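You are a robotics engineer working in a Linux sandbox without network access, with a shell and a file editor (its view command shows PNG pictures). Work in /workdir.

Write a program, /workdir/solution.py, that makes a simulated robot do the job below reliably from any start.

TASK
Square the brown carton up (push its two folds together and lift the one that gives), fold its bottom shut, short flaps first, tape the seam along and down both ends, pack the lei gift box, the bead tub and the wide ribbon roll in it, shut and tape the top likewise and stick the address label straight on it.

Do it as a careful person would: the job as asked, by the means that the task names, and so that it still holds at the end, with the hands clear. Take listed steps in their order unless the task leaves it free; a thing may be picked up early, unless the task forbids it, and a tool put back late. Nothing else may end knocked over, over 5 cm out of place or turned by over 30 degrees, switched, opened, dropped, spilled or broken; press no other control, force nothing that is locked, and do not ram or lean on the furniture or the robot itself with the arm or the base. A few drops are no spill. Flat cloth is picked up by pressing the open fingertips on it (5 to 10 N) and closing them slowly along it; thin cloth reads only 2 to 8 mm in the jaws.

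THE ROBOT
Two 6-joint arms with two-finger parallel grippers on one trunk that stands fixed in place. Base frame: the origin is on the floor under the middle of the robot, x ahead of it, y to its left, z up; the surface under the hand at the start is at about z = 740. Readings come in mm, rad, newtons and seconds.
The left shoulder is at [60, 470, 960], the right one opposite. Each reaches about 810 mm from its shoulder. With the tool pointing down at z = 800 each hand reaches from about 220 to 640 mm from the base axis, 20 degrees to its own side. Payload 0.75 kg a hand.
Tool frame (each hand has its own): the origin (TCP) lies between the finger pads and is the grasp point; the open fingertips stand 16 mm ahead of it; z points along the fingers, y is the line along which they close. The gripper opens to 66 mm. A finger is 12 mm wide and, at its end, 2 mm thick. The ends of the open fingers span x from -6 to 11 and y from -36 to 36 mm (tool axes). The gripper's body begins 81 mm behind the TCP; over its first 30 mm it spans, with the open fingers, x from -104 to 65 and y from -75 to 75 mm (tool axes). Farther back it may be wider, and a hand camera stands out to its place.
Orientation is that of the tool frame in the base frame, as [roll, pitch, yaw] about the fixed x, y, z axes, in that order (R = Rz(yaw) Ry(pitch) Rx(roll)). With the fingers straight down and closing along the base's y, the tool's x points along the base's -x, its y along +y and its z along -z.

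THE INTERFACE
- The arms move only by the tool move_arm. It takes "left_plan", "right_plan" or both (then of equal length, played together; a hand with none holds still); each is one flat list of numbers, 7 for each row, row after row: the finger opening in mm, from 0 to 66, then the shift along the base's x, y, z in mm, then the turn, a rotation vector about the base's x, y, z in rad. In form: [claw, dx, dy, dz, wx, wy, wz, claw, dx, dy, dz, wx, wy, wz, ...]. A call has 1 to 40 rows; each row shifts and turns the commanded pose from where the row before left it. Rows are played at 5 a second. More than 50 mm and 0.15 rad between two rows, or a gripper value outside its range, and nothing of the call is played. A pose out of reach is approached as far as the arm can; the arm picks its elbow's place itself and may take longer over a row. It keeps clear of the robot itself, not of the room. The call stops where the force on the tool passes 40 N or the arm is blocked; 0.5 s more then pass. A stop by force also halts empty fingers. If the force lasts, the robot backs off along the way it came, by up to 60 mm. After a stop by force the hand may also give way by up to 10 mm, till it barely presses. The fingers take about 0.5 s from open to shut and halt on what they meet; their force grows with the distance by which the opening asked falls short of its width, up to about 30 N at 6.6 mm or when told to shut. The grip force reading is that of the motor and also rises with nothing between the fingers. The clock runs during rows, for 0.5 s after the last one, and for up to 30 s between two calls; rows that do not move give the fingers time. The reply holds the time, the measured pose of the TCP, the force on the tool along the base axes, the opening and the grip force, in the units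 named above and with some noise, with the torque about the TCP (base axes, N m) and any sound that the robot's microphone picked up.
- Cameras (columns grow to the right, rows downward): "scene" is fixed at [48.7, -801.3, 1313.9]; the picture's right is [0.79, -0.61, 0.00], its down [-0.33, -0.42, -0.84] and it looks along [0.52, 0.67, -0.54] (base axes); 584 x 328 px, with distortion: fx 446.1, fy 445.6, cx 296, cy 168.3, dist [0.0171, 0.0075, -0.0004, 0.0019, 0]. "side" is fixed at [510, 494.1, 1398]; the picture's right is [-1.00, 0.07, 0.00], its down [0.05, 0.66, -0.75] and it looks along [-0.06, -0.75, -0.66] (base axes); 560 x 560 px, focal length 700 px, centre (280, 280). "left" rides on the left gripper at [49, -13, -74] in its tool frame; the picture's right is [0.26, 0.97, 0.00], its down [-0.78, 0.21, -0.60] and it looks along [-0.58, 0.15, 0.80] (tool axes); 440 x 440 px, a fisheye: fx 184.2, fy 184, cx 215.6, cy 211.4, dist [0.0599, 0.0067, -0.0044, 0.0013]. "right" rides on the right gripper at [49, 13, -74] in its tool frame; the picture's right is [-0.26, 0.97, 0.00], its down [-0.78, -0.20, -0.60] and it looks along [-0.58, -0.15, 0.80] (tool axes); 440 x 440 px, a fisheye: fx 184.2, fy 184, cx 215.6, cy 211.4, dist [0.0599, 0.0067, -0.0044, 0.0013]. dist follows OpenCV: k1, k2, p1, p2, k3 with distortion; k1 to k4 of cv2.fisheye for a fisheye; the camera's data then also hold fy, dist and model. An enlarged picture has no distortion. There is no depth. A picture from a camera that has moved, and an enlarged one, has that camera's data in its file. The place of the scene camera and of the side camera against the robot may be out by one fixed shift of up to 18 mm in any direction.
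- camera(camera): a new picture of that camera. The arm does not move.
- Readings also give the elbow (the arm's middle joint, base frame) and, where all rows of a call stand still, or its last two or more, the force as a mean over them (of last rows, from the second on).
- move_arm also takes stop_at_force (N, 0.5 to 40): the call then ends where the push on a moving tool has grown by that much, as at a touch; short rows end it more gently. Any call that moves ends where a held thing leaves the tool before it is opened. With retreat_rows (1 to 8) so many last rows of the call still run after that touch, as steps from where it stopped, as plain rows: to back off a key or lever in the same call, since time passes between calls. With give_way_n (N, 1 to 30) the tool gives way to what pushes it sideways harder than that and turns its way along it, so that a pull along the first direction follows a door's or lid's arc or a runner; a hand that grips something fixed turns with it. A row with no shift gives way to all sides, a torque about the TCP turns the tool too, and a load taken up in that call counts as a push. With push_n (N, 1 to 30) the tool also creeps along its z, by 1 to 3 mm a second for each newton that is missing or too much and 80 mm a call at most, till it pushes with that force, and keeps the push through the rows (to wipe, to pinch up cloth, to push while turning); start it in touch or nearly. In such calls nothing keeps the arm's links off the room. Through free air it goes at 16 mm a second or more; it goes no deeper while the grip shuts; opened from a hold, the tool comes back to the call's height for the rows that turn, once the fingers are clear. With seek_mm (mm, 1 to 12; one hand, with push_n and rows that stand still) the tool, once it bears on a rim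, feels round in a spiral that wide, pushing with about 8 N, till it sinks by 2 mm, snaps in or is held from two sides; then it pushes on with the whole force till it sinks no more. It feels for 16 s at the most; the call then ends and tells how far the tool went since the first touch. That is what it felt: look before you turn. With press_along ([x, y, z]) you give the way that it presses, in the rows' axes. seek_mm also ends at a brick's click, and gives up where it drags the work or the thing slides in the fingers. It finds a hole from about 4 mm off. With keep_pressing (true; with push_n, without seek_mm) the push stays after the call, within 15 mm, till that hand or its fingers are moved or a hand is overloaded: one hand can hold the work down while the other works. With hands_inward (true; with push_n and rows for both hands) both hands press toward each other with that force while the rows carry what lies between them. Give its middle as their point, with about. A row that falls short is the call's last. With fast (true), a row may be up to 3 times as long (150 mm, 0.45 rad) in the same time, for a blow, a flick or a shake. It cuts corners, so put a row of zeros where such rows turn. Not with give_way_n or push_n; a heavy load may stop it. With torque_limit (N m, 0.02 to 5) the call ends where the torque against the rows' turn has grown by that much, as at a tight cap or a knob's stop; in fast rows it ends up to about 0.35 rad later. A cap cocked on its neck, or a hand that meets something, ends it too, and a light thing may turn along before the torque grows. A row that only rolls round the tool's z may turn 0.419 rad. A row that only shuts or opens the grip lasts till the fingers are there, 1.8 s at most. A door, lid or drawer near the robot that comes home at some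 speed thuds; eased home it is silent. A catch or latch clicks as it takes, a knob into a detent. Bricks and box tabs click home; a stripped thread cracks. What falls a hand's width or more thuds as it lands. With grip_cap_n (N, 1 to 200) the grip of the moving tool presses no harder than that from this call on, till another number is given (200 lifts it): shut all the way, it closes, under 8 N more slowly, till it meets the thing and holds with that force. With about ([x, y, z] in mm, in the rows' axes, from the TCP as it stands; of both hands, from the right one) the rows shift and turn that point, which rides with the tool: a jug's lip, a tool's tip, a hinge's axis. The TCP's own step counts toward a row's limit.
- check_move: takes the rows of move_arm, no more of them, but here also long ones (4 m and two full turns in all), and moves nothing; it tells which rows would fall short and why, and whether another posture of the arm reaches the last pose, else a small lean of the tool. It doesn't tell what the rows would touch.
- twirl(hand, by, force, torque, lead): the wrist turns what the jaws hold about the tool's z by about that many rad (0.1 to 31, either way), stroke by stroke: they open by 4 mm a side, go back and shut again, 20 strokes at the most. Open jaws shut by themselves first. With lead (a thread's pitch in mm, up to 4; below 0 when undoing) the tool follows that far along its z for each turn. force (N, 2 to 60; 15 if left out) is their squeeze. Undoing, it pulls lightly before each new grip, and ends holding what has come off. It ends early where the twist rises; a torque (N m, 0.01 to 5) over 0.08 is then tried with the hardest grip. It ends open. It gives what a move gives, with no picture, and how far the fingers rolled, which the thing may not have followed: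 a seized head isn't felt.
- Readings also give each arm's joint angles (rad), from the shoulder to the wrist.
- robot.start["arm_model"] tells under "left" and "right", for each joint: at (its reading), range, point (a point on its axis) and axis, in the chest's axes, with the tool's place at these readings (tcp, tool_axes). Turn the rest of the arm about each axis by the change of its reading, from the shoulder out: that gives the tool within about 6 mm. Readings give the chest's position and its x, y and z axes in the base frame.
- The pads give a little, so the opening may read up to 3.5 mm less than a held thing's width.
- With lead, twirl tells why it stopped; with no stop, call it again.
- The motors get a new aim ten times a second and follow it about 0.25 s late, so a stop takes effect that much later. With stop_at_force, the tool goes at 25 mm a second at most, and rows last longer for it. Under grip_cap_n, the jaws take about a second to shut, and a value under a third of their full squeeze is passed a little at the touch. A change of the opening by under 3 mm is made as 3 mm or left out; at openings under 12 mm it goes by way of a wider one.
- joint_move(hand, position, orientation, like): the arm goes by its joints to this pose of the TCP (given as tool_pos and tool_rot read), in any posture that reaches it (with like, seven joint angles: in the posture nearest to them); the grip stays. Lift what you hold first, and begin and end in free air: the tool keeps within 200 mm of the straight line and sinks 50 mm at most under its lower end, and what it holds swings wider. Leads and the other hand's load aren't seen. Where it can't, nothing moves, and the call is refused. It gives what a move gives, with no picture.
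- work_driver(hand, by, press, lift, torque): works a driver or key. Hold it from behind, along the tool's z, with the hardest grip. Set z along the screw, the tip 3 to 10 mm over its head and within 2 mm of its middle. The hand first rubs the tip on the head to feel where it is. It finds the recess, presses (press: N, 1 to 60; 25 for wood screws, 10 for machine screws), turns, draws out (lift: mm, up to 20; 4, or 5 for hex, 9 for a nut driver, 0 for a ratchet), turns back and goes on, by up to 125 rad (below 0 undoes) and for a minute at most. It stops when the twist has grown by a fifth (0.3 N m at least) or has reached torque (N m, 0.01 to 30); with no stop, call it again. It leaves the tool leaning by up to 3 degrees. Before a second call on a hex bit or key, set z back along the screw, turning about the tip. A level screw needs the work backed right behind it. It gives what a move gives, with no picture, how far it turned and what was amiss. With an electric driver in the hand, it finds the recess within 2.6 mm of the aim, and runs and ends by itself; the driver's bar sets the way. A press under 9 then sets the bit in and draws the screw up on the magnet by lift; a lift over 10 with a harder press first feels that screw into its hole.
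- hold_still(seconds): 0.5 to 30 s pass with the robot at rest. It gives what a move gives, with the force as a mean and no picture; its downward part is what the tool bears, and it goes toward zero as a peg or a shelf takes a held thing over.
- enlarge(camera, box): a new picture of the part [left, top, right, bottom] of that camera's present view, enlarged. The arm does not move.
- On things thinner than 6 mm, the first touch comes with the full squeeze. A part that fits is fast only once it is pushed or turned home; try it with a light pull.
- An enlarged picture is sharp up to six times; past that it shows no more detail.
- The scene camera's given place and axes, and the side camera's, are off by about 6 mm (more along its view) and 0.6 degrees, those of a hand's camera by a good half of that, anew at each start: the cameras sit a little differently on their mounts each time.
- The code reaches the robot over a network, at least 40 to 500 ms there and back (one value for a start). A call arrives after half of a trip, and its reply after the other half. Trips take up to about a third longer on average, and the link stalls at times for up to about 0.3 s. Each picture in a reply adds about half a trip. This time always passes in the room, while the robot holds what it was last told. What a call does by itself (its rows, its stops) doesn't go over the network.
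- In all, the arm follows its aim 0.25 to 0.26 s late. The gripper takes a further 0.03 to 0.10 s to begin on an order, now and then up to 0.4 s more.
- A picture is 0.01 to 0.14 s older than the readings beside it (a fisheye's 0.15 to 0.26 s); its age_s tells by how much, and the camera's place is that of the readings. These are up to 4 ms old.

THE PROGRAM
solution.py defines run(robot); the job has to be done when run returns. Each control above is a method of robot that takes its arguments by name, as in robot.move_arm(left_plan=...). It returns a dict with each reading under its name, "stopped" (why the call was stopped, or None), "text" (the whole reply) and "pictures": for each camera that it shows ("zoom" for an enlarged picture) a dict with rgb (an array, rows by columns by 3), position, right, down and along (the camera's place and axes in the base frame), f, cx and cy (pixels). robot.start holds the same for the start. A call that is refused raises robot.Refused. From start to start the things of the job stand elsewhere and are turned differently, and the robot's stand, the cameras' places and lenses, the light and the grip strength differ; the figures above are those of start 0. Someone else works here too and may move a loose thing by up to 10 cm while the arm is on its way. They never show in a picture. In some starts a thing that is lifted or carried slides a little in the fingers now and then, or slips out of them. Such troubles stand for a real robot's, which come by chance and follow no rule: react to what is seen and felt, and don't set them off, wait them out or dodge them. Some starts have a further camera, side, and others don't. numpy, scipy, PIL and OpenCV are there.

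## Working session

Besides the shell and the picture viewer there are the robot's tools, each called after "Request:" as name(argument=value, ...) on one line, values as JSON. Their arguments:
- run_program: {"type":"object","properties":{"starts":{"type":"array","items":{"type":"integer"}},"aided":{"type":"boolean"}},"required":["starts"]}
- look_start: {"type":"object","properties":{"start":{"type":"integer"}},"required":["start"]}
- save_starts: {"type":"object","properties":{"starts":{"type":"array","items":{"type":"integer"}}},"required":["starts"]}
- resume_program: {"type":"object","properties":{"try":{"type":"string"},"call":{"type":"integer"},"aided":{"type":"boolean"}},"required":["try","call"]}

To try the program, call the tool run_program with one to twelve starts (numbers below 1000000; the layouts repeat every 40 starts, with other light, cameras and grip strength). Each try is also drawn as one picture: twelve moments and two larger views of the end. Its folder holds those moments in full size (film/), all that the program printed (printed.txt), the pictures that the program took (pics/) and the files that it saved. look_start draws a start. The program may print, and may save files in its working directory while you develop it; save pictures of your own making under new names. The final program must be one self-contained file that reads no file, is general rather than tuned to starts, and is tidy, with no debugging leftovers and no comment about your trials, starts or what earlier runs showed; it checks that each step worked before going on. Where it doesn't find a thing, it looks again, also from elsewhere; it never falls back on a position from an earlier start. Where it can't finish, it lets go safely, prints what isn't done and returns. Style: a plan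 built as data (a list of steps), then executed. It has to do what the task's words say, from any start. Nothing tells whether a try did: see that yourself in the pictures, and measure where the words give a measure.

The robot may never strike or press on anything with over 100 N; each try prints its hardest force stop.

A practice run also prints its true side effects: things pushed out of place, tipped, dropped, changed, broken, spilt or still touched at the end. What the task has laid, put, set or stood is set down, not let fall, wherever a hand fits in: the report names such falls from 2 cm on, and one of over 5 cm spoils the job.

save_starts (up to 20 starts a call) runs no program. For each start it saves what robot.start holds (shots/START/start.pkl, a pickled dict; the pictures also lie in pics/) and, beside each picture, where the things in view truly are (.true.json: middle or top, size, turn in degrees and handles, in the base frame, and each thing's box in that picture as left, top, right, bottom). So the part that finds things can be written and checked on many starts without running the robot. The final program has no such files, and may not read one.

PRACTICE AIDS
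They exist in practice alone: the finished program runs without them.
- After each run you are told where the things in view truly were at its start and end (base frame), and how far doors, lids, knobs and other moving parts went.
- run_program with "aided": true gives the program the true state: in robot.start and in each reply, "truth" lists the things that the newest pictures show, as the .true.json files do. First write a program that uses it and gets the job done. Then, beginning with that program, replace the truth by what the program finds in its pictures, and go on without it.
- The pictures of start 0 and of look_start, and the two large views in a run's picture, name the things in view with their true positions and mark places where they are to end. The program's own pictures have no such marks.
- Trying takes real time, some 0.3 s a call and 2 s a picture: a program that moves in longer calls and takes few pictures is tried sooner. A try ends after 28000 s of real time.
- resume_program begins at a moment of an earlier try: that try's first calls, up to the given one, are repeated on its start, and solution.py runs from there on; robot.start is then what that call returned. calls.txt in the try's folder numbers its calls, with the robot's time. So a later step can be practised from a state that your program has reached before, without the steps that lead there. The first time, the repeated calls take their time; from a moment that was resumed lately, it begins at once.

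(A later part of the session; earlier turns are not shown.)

```bash
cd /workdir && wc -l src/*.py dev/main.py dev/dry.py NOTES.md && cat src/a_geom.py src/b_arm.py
```

```text
   112 src/a_geom.py
   256 src/b_arm.py
   270 src/c_room.py
    92 src/d_sight.py
   302 src/e_eyes.py
   808 src/f_job.py
    52 src/g_plan.py
   100 dev/main.py
    45 dev/dry.py
    99 NOTES.md
  2136 total
import numpy as np
from scipy.spatial.transform import Rotation

# ---------------------------------------------------------------- geometry

UP = np.array([0.0, 0.0, 1.0])


def vec(*values):
    return np.array(values, float)


def length(v):
    return np.linalg.norm(v, axis=-1)


def unit(v):
    return np.asarray(v, float) / length(v)[..., None]


def points(x, y, z):
    return np.stack(np.broadcast_arrays(x, y, z), -1).astype(float)


def rot(rotvec):
    return Rotation.from_rotvec(rotvec).as_matrix()


def rotvec(matrix):
    return Rotation.from_matrix(matrix).as_rotvec()


def axis_turn(degrees, i, j):
    angle = np.radians(degrees)
    R = np.zeros(np.shape(angle) + (3, 3)) + np.eye(3)
    R[..., i, i] = R[..., j, j] = np.cos(angle)
    R[..., j, i], R[..., i, j] = np.sin(angle), -np.sin(angle)
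    return R


def rot_x(degrees):
    return axis_turn(degrees, 1, 2)


def rot_y(degrees):
    return axis_turn(degrees, 2, 0)


def rot_z(degrees):
    return axis_turn(degrees, 0, 1)


def lean(heading, tilt, roll=0):
    """Tool axes for fingers that lean from straight down toward a heading (degrees)."""
    return rot_z(heading) @ rot_y(180 - tilt) @ rot_z(roll)


def aimed(along, closing):
    """Tool axes for fingers that point along one direction and close about along another."""
    z = unit(along)
    x = unit(np.cross(closing, z))
    return np.stack(np.broadcast_arrays(x, np.cross(z, x), z), -1)


def bearing(v):
    return np.degrees(np.arctan2(v[..., 1], v[..., 0]))


def wrap(degrees, period=360):
    return (degrees + period / 2) % period - period / 2


def grid(*ranges):
    """All combinations of the values, as one row for each range."""
    return np.array(np.meshgrid(*ranges, indexing="ij"), float).reshape(len(ranges), -1)


class Frame:
    """A rigid pose, or an array of them; calling it maps its own coordinates into the outer frame."""

    def __init__(self, p=(0, 0, 0), R=np.eye(3)):
        self.p, self.R = np.array(p, float), np.array(R, float)

    def __call__(self, *point):
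        return self.p + self.way(*point)

    def way(self, *direction):
        direction = np.asarray(direction[0], float) if len(direction) == 1 else points(*direction)
        return direction @ self.R.T if self.R.ndim == 2 else (self.R @ direction[..., None])[..., 0]

    def __matmul__(self, other):
        return Frame(self(other.p), self.R @ other.R)

    def inverse(self):
        back = Frame(R=np.swapaxes(self.R, -1, -2))
        return Frame(-back.way(self.p), back.R)

    def shifted(self, shift):
        return Frame(self.p + shift, self.R)

    def toward(self, other, part):
        turn = rot(part * rotvec(other.R @ self.R.T))
        return Frame(self.p + part * (other.p - self.p), turn @ self.R)

    @property
    def yaw(self):
        return bearing(self.R[..., 0])


def placed(own_point, at, R):
    """The pose with these axes that has its own point at a place."""
    return Frame(at - Frame(R=R).way(own_point), R)
from a_geom import *
import re
from dataclasses import dataclass, field, replace

# ---------------------------------------------------------------- the arms

HANDS = ("left", "right")
OTHER = dict(zip(HANDS, HANDS[::-1]))
SHOULDER = {"left": vec(60, 470, 960), "right": vec(60, -470, 960)}
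UPPER_ARM, FOREARM, HAND, CRANK = 305.85, 300.0, 199.7, 0.196
JOINT_RANGE = np.array([[-3.054, 3.054], [-1.815, 1.2217], [0.035, 3.107],
                        [-3.054, 3.054], [-1.8326, 2.199], [-3.054, 3.054]])
JOINT_SIGNS = {"left": vec(-1, 1, 1, -1, 1, -1), "right": np.ones(6)}
STIFFNESS = vec(65, 265, 227, 78, 37, 10.4) * 1e3   # N mm per rad
SAG = vec(0, 1.87, 2, 12, 10, 0) * 1e-6            # rad per N mm of the arm's own weight
FRICTION = vec(1, 3, 5.6, 4.6, 5, 4) * 1e-3         # rad that a moving joint trails by
LOAD_FRICTION = vec(0, 1.45, 0, 0, 0, 0) * 1e-6     # more of it, per N mm of weight


HOOK = [lambda *a: None]   # note(
def note(*a): return HOOK[0](*a)


class Trouble(Exception):
    """A step did not come out as it should."""


def chain(hand, q):
    """The tool's pose, and each joint's place and axis."""
    d = np.moveaxis(np.degrees(q), -1, 0)
    waist = rot_z(d[0])
    elbow = SHOULDER[hand] + (waist @ rot_y(d[1] + np.degrees(CRANK)))[..., 2] * UPPER_ARM
    forearm = waist @ rot_y(d[1] + d[2]) @ rot_z(d[3])
    wrist = elbow + forearm[..., 2] * FOREARM
    R = forearm @ rot_y(d[4]) @ rot_z(d[5])
    places = np.broadcast_arrays(SHOULDER[hand], SHOULDER[hand], elbow, wrist, wrist, wrist)
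    axes = np.broadcast_arrays(UP, waist[..., 1], waist[..., 1], forearm[..., 2], forearm[..., 1], R[..., 2])
    return Frame(wrist + R[..., 2] * HAND, R), np.array(places), np.array(axes)


def posture(hand, pose, flip=1):
    """The joint angles that give a tool pose, with the wrist bent one way or the other, and the reach left."""
    w = pose(0, 0, -HAND) - SHOULDER[hand]
    spare = UPPER_ARM + FOREARM - length(w)
    d = np.clip(length(w), 10, UPPER_ARM + FOREARM - 0.01)
    rise = np.arccos((UPPER_ARM ** 2 + d * d - FOREARM ** 2) / (2 * UPPER_ARM * d))
    bend = np.arccos((d * d - UPPER_ARM ** 2 - FOREARM ** 2) / (2 * UPPER_ARM * FOREARM))
    q = [np.radians(bearing(w)), np.arctan2(length(w[..., :2]), w[..., 2]) - rise - CRANK, bend + CRANK]
    M = rot_y(-np.degrees(q[1] + q[2])) @ rot_z(-np.degrees(q[0])) @ pose.R
    q += [np.arctan2(flip * M[..., 1, 2], flip * M[..., 0, 2]), flip * np.arccos(np.clip(M[..., 2, 2], -1, 1)),
          np.arctan2(flip * M[..., 2, 1], -flip * M[..., 2, 0])]
    return np.stack(q, -1), spare


def torques(places, axes, point, force, joints=6):
    """Joint torques (N mm) of a force at a point that the first so many joints carry."""
    torque = np.einsum("ij,ij->i", axes, np.cross(point - places, force))
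    torque[joints:] = 0
    return torque


def own_weight(tool, places, axes):
    shoulder, _, elbow, wrist = places[:4]
    return (torques(places, axes, 0.3 * shoulder + 0.7 * elbow, -7.85 * UP, 2)
            + torques(places, axes, 0.4 * elbow + 0.6 * wrist, -7.26 * UP, 3)
            + torques(places, axes, tool(-10, 0, -120), -9.32 * UP))


@dataclass
class Aim:
    """Where a tool is to be, how far open, and with what force it is to push there."""
    pose: Frame = None
    grip: float = None
    push: np.ndarray = field(default_factory=lambda: np.zeros(3))
    carton: object = None   # the carton as it will be by then, where the move changes it
    flip: int = 1           # the way that the wrist is bent
    q: np.ndarray = None    # the joint angles, where the arm is to go there by its joints


class Arm:
    """Turns aims into rows, making up for the soft joints' sag and friction."""

    camera_error = Frame()                  # how its camera sits, against how it is said to
    contact = vec(0, 0, 12)                 # where in the tool frame its pushes act
    load, load_at = 0.0, vec(0, 0, 0)       # the weight that it carries, and where
    cargo, holds = np.zeros((0, 4)), 0.0    # that thing as balls in the tool frame, and its width

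    def __init__(self, hand, reading):
        self.hand = hand
        self.offset = np.zeros(6)   # true joint angles less their readings
        self.read(reading)
        self.restart(self.width, sagging=0.6)

    def empty(self):
        self.contact, self.load, self.cargo, self.holds = Arm.contact, Arm.load, Arm.cargo, Arm.holds

    def read(self, reading):
        get = lambda name: reading[f"{self.hand}_{name}"]
        self.reading = Frame(get("tool_pos"), Rotation.from_euler("xyz", get("tool_rot")).as_matrix())
        self.force = np.array(reading.get(f"{self.hand}_mean force") or get("force"), float)
        self.width = get("width")
        self.joints = np.delete(get("joint angles"), 2) * JOINT_SIGNS[self.hand]

    @property
    def pose(self):
        """Where the tool truly is."""
        true, read = (chain(self.hand, q)[0] for q in (self.joints + self.offset, self.joints))
        return true @ read.inverse() @ self.reading

    def restart(self, grip, sagging=0.0):
        """Take the measured pose as the commanded one, as the robot does after a stop."""
        self.q = self.loaded = self.joints + self.offset
        self.aim = Aim(self.pose, min(grip, 66), flip=np.sign(self.q[4]))
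        sag = sagging * SAG * own_weight(*chain(self.hand, self.q))
        self.command = chain(self.hand, self.joints - sag)[0] if sagging else self.reading
        self.slack = np.zeros(6)
        self.trim = np.zeros(6)

    def rebase(self):
        """Keep the command as it is, now that the offsets are known."""
        command = self.command
        self.restart(self.aim.grip)
        self.command = command

    def crept(self, push):
        """Account for the way that the robot has crept by itself to push with a force."""
        way = unit(push)
        pose = self.aim.pose.shifted(way * (way @ (self.pose.p - self.aim.pose.p)))
        self.order(replace(self.aim, pose=pose, push=self.aim.push + push))
        self.command = self.command.shifted(way * (way @ (self.wanted.p - self.command.p)))

    def order(self, aim):
        """The opening and the pose to command for an aim."""
        self.q, spare = posture(self.hand, aim.pose, aim.flip) if aim.q is None else (aim.q, 0)
        self.aim = replace(aim, flip=np.sign(self.q[4]), q=None)
        if spare < 0:
            raise Trouble(f"a place is out of the {self.hand} arm's reach")
        tool, places, axes = chain(self.hand, self.q)
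        weight = own_weight(tool, places, axes)
        effort = (torques(places, axes, tool(self.contact), aim.push)
                  + torques(places, axes, tool(self.load_at), self.load * UP))
        loaded = self.q + self.trim + effort / STIFFNESS
        self.slack = np.clip(self.slack + (loaded - self.loaded) / 0.004, -1, 1)
        self.loaded = loaded
        friction = FRICTION + LOAD_FRICTION * np.abs(weight)
        self.motors = loaded - self.offset - SAG * weight + 0.9 * friction * self.slack
        self.wanted = chain(self.hand, self.motors)[0]
        return aim.grip, self.wanted

    def row(self, grip, pose):
        shift, turn = pose.p - self.command.p, rotvec(pose.R @ self.command.R.T)
        shift *= min(1, 49.5 / (length(shift) + 1e-9))
        turn *= min(1, 0.149 / (length(turn) + 1e-9))
        self.command = Frame(self.command.p + shift, rot(turn) @ self.command.R)
        return [float(v) for v in (grip, *shift, *turn)]


class Arms:
    """Both arms, moved together through lists of aims."""

    def __init__(self, robot):
        self.robot = robot
        self.arm = {hand: Arm(hand, robot.start) for hand in HANDS}

    def __getitem__(self, hand):
        return self.arm[hand]

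    def move(self, speed=150, turn=35, wait=0, may_stop=False, touch=None, press=None, **paths):
        """Play left= and right= aims leg by leg, at so many mm and degrees a second."""
        paths = {h: list(p) if isinstance(p, list) else [p] for h, p in paths.items() if p}
        rows = {hand: [] for hand in paths}
        for leg in range(max(map(len, paths.values()))):
            legs, count = {}, 1
            for hand, path in paths.items():
                old = self[hand].aim
                new = path[leg] if leg < len(path) else old
                new = Aim(new) if isinstance(new, Frame) else new
                new = replace(new, pose=new.pose or old.pose, grip=old.grip if new.grip is None else new.grip)
                angle = np.degrees(length(rotvec(new.pose.R @ old.pose.R.T)))
                seconds = max(length(new.pose.p - old.pose.p) / speed, angle / turn, length(new.push - old.push) / 20)
                legs[hand], count = (old, self[hand].q, new), max(count, int(np.ceil(5 * seconds - 0.05)))
            for hand, (old, q, new) in legs.items():
                for part in np.arange(1, count + 1) / count:
                    rows[hand].append(self[hand].order(Aim(
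                        old.pose.toward(new.pose, part), new.grip, old.push + part * (new.push - old.push),
                        flip=old.flip, q=None if new.q is None else q + part * (new.q - q))))
        for hand in rows:
            rows[hand] += rows[hand][-1:] * wait
        if touch:
            return self.play(rows, True, stop_at_force=touch)
        if press is None:
            return self.play(rows, may_stop)
        done = self.play(rows, may_stop, push_n=float(np.linalg.norm(press)),
                         press_along=[float(v) for v in unit(press)])
        for hand in rows if done else ():
            self[hand].crept(np.array(press, float))
        return done

    def play(self, orders, may_stop=False, **options):
        """Send orders as rows. An empty hand that has only brushed past something goes on."""
        while any(orders.values()):
            reply = self.robot.move_arm(**options, **{
                f"{hand}_plan": [v for order in some[:40] for v in self[hand].row(*order)]
                for hand, some in orders.items()})
            why = reply["stopped"] or "".join(f"{key}: {reply[key]}" for key in reply if "out of reach" in key)
            brushed = re.search(r"row (\d+) \((\w+) hand\): the held thing left", why)
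            brushed = brushed and not self[brushed[2]].holds and int(brushed[1])
            for hand, arm in self.arm.items():
                arm.read(reply)
                if reply["stopped"]:
                    arm.command = arm.reading
                if why and not brushed and hand in orders:
                    arm.restart(orders[hand][0][0], sagging=0 if reply["stopped"] else 1)
                elif reply["stopped"] and hand not in orders:
                    self.robot.move_arm(**{f"{hand}_plan": arm.row(*arm.order(arm.aim)) + arm.row(*arm.order(arm.aim))})
            if why and not brushed:
                if may_stop:
                    return False
                raise Trouble("a move ended early: " + why)
            orders = {hand: some[min(brushed, len(some) - 1) if brushed else 40:] for hand, some in orders.items()}
        return True

    def swing(self, hand, aim):
        """Go a short way by the joints, as rows cannot where the wrist is straight."""
        arm = self[hand]
        arm.command = arm.order(aim)[1]
        reply = self.robot.joint_move(hand=hand, position=arm.command.p.tolist(),
                                      orientation=Rotation.from_matrix(arm.command.R).as_euler("xyz").tolist(),
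                                      like=np.insert(arm.motors * JOINT_SIGNS[hand], 2, 0).tolist())
        for each in self.arm.values():
            each.read(reply)
        if reply["stopped"]:
            arm.restart(aim.grip)
            raise Trouble("a move ended early: " + reply["stopped"])

    def rest(self, seconds):
        reply = self.robot.hold_still(seconds=seconds)
        for arm in self.arm.values():
            arm.read(reply)

    def squeeze(self, hand, force=200):
        """Shut the fingers with no more than this force."""
        arm = self[hand]
        self.play({hand: [arm.order(replace(arm.aim, grip=0))] * 6}, grip_cap_n=force)
        return arm.width

    def settle(self, *hands, within=1.5, tries=2):
        """Trim the commands until the free-standing tools read as aimed."""
        for _ in range(tries):
            off = [h for h in hands if np.linalg.norm(self[h].pose.p - self[h].aim.pose.p) > within]
            if not off:
                return
            for hand in off:
                arm = self[hand]
                arm.trim += 0.8 * np.clip(arm.q - posture(hand, arm.pose, arm.aim.flip)[0], -0.03, 0.03)
            self.move(**{hand: self[hand].aim for hand in off})
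```

```bash
cd /workdir && cat src/c_room.py
```

```text
from b_arm import *
from contextlib import suppress
from functools import cache
from scipy.spatial.distance import cdist

# ---------------------------------------------------------------- keeping clear

# The hand as balls (x, y, z, radius) in the tool frame; a finger's y counts from its tip's inner face.
FINGER_BALLS = np.array([(x, y, z, r) for xs, y, z, r in [
    ((-1.5, 5.5), 1.2, 14.5, 1.5), ((-3, 6), 2.7, 8, 2.3), ((-5, 6), 4.5, 0, 3), ((-7, 6), 7.3, -10, 5),
    ((-8, 6), 10, -20, 7), ((-12, 12), 13, -35, 8.5), ((-17, 17), 16, -50, 10), ((-17, 17), 17, -68, 10)]
    for x in xs])
BODY_BALLS = np.array(
    [(x, y, -90, 12) for x in (-9, 9) for y in (-66, -46, 46, 66)]
    + [(x, y, -90, 12) for x in (-17, 17) for y in (-24, 0, 24)]
    + [(x, y, -117, 18) for x in (-28, -6) for y in (-12, 12)]
    + [(x, y, z, 13) for x in (-107, -76) for y in (-13, 13) for z in (-103, -126)]
    + [(50, 0, -85, 22), (-52, 0, -135, 15), (0, 0, -150, 30), (0, 0, -175, 30), (0, 0, -200, 32)], float)


def arm_balls(hand, q, width, cargo=np.zeros((0, 4)), grown=True):
    """The whole arm as balls, each grown by the room that it is to keep: none at the fingertips."""
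    tool, (shoulder, _, elbow, wrist, _, _), _ = chain(hand, q)
    fingers = FINGER_BALLS + (0, width / 2, 0, 0)
    balls = np.vstack([fingers, fingers * (1, -1, 1, 1), BODY_BALLS])
    balls[:, 3] += grown * np.minimum(0.11 * (16 - balls[:, 2]) - 4, 12)
    balls = np.vstack([balls, cargo])
    links = np.concatenate([np.linspace(wrist, elbow, 9)[1:], np.linspace(elbow, shoulder, 8)[1:4]])
    centres = np.concatenate([tool.p[..., None, :] + balls[:, :3] @ np.swapaxes(tool.R, -1, -2),
                              np.moveaxis(links, 0, -2)], -2)
    radii = np.r_[balls[:, 3], np.full(len(links), 46)]
    return np.concatenate([centres, np.broadcast_to(radii[:, None], centres[..., :1].shape)], -1)


@dataclass
class Block:
    """A box or an upright drum: the pose of its middle, and its size."""
    pose: Frame
    size: tuple
    round: bool = False

    def corners(self):
        return self.pose(grid((-1, 1), (-1, 1), (-1, 1)).T * self.size / 2)

    def distance(self, at):
        own = (at - self.pose.p) @ self.pose.R
        x, y, z = np.moveaxis(np.abs(own) - np.asarray(self.size) / 2, -1, 0)
        if self.round:
            x, y = length(own[..., :2]) - self.size[0] / 2, -np.inf
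        outside = np.sqrt(np.maximum(x, 0) ** 2 + np.maximum(y, 0) ** 2 + np.maximum(z, 0) ** 2)
        return outside + np.minimum(np.maximum(np.maximum(x, y), z), 0)


def distances(balls, blocks, others=None):
    """How far each ball is from the nearest block or other ball."""
    flat = balls.reshape(-1, 4)
    nearest = np.min([block.distance(flat[:, :3]) for block in blocks], 0)
    if others is not None:
        nearest = np.minimum(nearest, (cdist(flat[:, :3], others[:, :3]) - others[:, 3]).min(1) + 6)
    return (nearest - flat[:, 3]).reshape(balls.shape[:-1])


TABLE_Z = 740.0
PLATFORM = [Block(Frame((0, 0, 735)), (360, 1400, 200))] + [
    Block(Frame((60, y, 880)), (200, 180, 170)) for y in (470, -470)]

# ---------------------------------------------------------------- the carton

CARD, FLAP, SHUT = 3.2, 76.0, (90,) * 4
WALLS = [(220.0, 101.0), (150.0, 94.0)] * 2   # length and height, in turn round the carton


@dataclass
class Carton:
    """The carton about its middle: x along the long walls, z along the folds between the walls."""
    pose: Frame
    angle: float = 90.0              # between the first wall and the second
    upper: tuple = (0, 0, 0, 0)      # how far each flap at the +z end is folded in
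    lower: tuple = (0, 0, 0, 0)

    def wall(self, i):
        """The middle of a wall, with x along it and y into the carton."""
        turn = rot_z(180 * (i // 2) + self.angle * (i % 2))
        across = rot_z(180 * ((i + 1) // 2) + self.angle * ((i + 1) % 2))[:, 0] * WALLS[i - 1][0] / 2
        return self.pose @ Frame(-across - turn[:, 1] * CARD / 2, turn)

    def flap(self, i, angle=None, end=1):
        """The middle of a flap's crease, with z toward its free edge and y out of its inner face."""
        if angle is None:
            angle = (self.upper if end > 0 else self.lower)[i]
        return self.wall(i) @ Frame((0, 0, end * WALLS[i][1] / 2), rot_y(90 - 90 * end) @ rot_x(-angle))

    def blocks(self):
        blocks = [Block(self.wall(i), (length, CARD, height)) for i, (length, height) in enumerate(WALLS)]
        for end in (1, -1):
            blocks += [Block(self.flap(i, end=end) @ Frame((0, 0, FLAP / 2)), (length - 6, CARD, FLAP))
                       for i, (length, _) in enumerate(WALLS)]
        return blocks

    def opened(self, angle):
        """The same carton opened to another angle, with its first wall where it is."""
        other = replace(self, angle=angle)
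        return replace(other, pose=other.pose.shifted(self.wall(0).p - other.wall(0).p))

    def set_down(self, pose, height=0):
        """The same carton in another pose, raised or sunk till it stands so high above the table."""
        lowest = min(block.corners()[:, 2].min() for block in replace(self, pose=pose).blocks())
        return replace(self, pose=pose.shifted((TABLE_Z + height - lowest) * UP))

    def renamed(self):
        """The same carton, with its axes turned so that its ends change names."""
        swap = lambda flaps: tuple(flaps[i] for i in (2, 1, 0, 3))
        return Carton(self.pose @ Frame(R=rot_x(180)), 180 - self.angle, swap(self.lower), swap(self.upper))


# ---------------------------------------------------------------- the tape gun
# Its axes, as it lies: x from the handle to the nose, y the way that the tape trails, z up.

GUN_GRIP, GUN_ROLL, ROLLER = vec(-43, -17, -4), vec(35.5, 8.5, -1), vec(141.5, -50.5, -1)
ROLLER_RADIUS, GUN_WEIGHT, HANDLE_WIDTH = 12.0, 3.0, 21.8
GUN_HELD = placed(GUN_GRIP, vec(8, 0, 2), rot_y(-49) @ np.diag([1, -1, -1]))   # about how it hangs in the tool frame
GUN_BALLS = np.array([(x, -17, 0, 22) for x in (-140, -115, -90, -65)]
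                     + [(*(GUN_ROLL + rot_z(a)[:, 0] * 28), 34) for a in range(0, 360, 60)]
                     + [(x, y, -26, 12) for x in (-30, 0, 30, 60) for y in (-20, 15)]
                     + [(x, y - x / 2, -26, 12) for x in (80, 100, 120) for y in (14, 32)]
                     + [(*(ROLLER + (0, 0, z)), 5) for z in (-26, 22)])


# ---------------------------------------------------------------- choosing postures and ways


class Room:
    """What stands round the arms, and the choice of postures and ways that keep clear of it."""

    ENOUGH = vec(25, 12, 12, 12)   # spare reach (mm), wrist bend and joint travel (degrees), room (mm)
    least = -5                     # the smallest of these margins that will do
    tightest = 0                   # the smallest that has come up in a plan

    def __init__(self, arms):
        self.arms = arms
        self.things = {"robot": PLATFORM, "table": [Block(Frame((600, 0, TABLE_Z - 20)), (800, 2000, 40))]}
        self.carton = None

    def blocks(self, carton=None, without=()):
        carton = carton or self.carton
        things = dict(self.things, carton=carton.blocks() if carton else [])
        return [block for name, blocks in things.items() if name not in without for block in blocks]

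    def balls(self, hand, aim=None):
        arm = self.arms[hand]
        aim = aim or arm.aim
        return arm_balls(hand, posture(hand, aim.pose, aim.flip)[0], max(aim.grip, arm.holds), arm.cargo)

    def allow(self, margin, what):
        self.tightest = min(self.tightest, margin)
        if margin < self.least:
            raise Trouble(f"the {what} has no room")

    def choose(self, hand, path, options, cost=0, beside=None, without=(), flips=(1, -1)):
        """Of the lists of aims path(*option), one for each column of options, the easiest to follow.

        With beside, the other hand follows those aims meanwhile; if it is empty, that hand is left out.
        """
        arm, other = self.arms[hand], OTHER[hand]
        flip = np.repeat(flips, options.shape[1])
        cost = np.tile(np.broadcast_to(cost, options.shape[1]), len(flips)) + 0.03 * (flip != arm.aim.flip)
        options, count = np.tile(options, len(flips)), len(flip)
        aims = path(*options)
        beside = [self.arms[other].aim] if beside is None else beside
        solved = [posture(hand, aim.pose.shifted(np.zeros((count, 3))), flip) for aim in aims]
        q, reach = np.array([q for q, _ in solved]), np.min([spare for _, spare in solved], 0) - 8
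        low, high = JOINT_RANGE.T + arm.offset
        travel = np.degrees(np.minimum(q - low, high - q).min((0, 2))) - 6
        travel -= 99 * (np.abs(np.diff(q, axis=0)).max((0, 2), initial=0) > 2)
        margins = np.column_stack([reach, np.degrees(abs(q[..., 4]).min(0)) - 17, travel, np.full(count, 99)])

        @cache
        def around(i):
            others = self.balls(other, beside[min(i, len(beside) - 1)]) if beside else None
            return self.blocks(aims[i].carton, without), others

        def merit():
            ease = np.minimum(margins / self.ENOUGH, 1)
            return (2 * ease - ease ** 2).sum(1) - cost - 99 * (margins.min(1) < self.least)

        unseen = np.ones(count, bool)
        while unseen[best := merit().argmax()] and margins[best].min() >= self.least:
            some = np.flatnonzero(unseen)[np.argsort(-merit()[unseen], kind="stable")[:64]]
            unseen[some] = False
            for i in np.arange(-1, len(aims) - 1) % len(aims):
                some = some[margins[some].min(1) >= self.least]
                if len(some):
                    balls = arm_balls(hand, q[i, some], max(aims[i].grip, arm.holds), arm.cargo)
                    room = distances(balls, *around(i))
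                    room = np.where((balls[..., 3] < 6) & (room > 0), 99, room).min(1)
                    margins[some, 3] = np.minimum(margins[some, 3], room)
        self.margins, self.chosen = margins[best], options[:, best]
        self.allow(margins[best].min(), f"{hand} arm")
        return [replace(aim, flip=flip[best]) for aim in path(*self.chosen)]

    def best_spot(self, plan, spots, cost):
        """Of the columns of spots, the one where plan(*spot) leaves the widest margins for its cost."""
        best, top = None, -np.inf
        for i in np.argsort(cost):
            self.least, self.tightest = max(Room.least, top + cost[i] + 0.5), 8
            if self.least > self.tightest:
                break
            with suppress(Trouble):
                plan(*spots[:, i])
                best, top = spots[:, i], self.tightest - cost[i]
        self.least = Room.least
        if best is None:
            raise Trouble("there is no free place on the table")
        return best

    def way(self, hand, aim, others):
        """Postures that lead to an aim through free air."""
        arm, blocks, random = self.arms[hand], self.blocks(), np.random.default_rng(0)
        start, end = arm.q, posture(hand, aim.pose, aim.flip)[0]

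        def room(q):
            balls = arm_balls(hand, q, max(aim.grip, arm.holds), arm.cargo)
            balls[..., 3] = np.maximum(balls[..., 3], 10)
            return balls[..., :3], distances(balls, blocks, others)

        def clear(q):
            """Parts that begin or end close to something have to draw away from it steadily."""
            places, left = room(q)
            needed = [there - 2 + 0.15 * length(places - place) for place, there in ends]
            return np.all(left >= np.minimum(10, np.minimum(*needed)))

        ends = room(start), room(end)
        for spread in (0, 0.12, 0.12, 0.25, 0.25, 0.25, 0.4, 0.4, 0.4, 0.6, 0.6, 0.6, 0.9, 0.9):
            count = 40 if spread else 1
            bump = spread * (random.normal(size=(count, 1, 6)) + random.normal(size=(count, 2, 6)) / 3
                             - (0, 0.7, 0, 0, 0, 0))
            vias = start + (end - start) * abs([[0], [1]] - random.random((count, 2, 1)) ** 3 / 2) + bump
            vias = np.clip(vias, np.maximum(JOINT_RANGE[:, 0] + 0.15, (-2, -2, 0.5, -3, -3, -3)),
                           JOINT_RANGE[:, 1] - 0.15) if spread else vias
            for via in vias[np.argsort(length(bump[:, 0]))]:
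                corners = np.vstack([start, via, end])
                along = np.r_[0, np.cumsum(np.abs(np.diff(corners, axis=0) * (2, 2, 2, 1, 1, 1)).max(1) + 1e-6)]
                at = lambda parts: np.column_stack([np.interp(parts * along[-1], along, c) for c in corners.T])
                if all(clear(at(np.linspace(0, 1, n)[1:-1])) for n in (10, int(along[-1] / 0.035) + 3)):
                    steps = np.r_[0.3, 0.7, np.ones(int(along[-1] / 0.11)), 0.7, 0.3]
                    return at(np.cumsum(steps) / steps.sum())
        raise Trouble(f"the {hand} arm finds no free way")

    def travel(self, **aims):
        """Bring the hands to their aims, together where their ways lie apart."""
        ways, sweeps = {}, {}
        for hand in sorted(aims, key=lambda h: -distances(self.balls(h, aims[h]), PLATFORM,
                                                           self.balls(OTHER[h])).min()):
            arm, other = self.arms[hand], OTHER[hand]
            qs = self.way(hand, aims[hand], self.balls(other, aims[other] if other in ways else None))
            ways[hand] = [Aim(chain(hand, q)[0], aims[hand].grip, q=q) for q in qs]
            sweeps[hand] = arm_balls(hand, np.vstack([arm.q, qs[::-2]]), 66, arm.cargo).reshape(-1, 4)
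        straight = {hand: [i for i, aim in enumerate(way) if abs(aim.q[4]) < 0.22] for hand, way in ways.items()}
        apart = len(ways) == 1 or distances(sweeps["left"], PLATFORM, sweeps["right"]).min() > 5
        if apart and not any(straight.values()):
            self.arms.move(**ways, speed=240, turn=42)
            return
        for hand, way in ways.items():
            done = 0
            for i in straight[hand] + [len(way)]:
                if i > done:
                    self.arms.move(**{hand: way[done:i]}, speed=240, turn=42)
                if i < len(way) and (i + 1 not in straight[hand] or i % 6 == 0):
                    self.arms.swing(hand, way[min(i + 1, len(way) - 1)])
                done = i + 1
```

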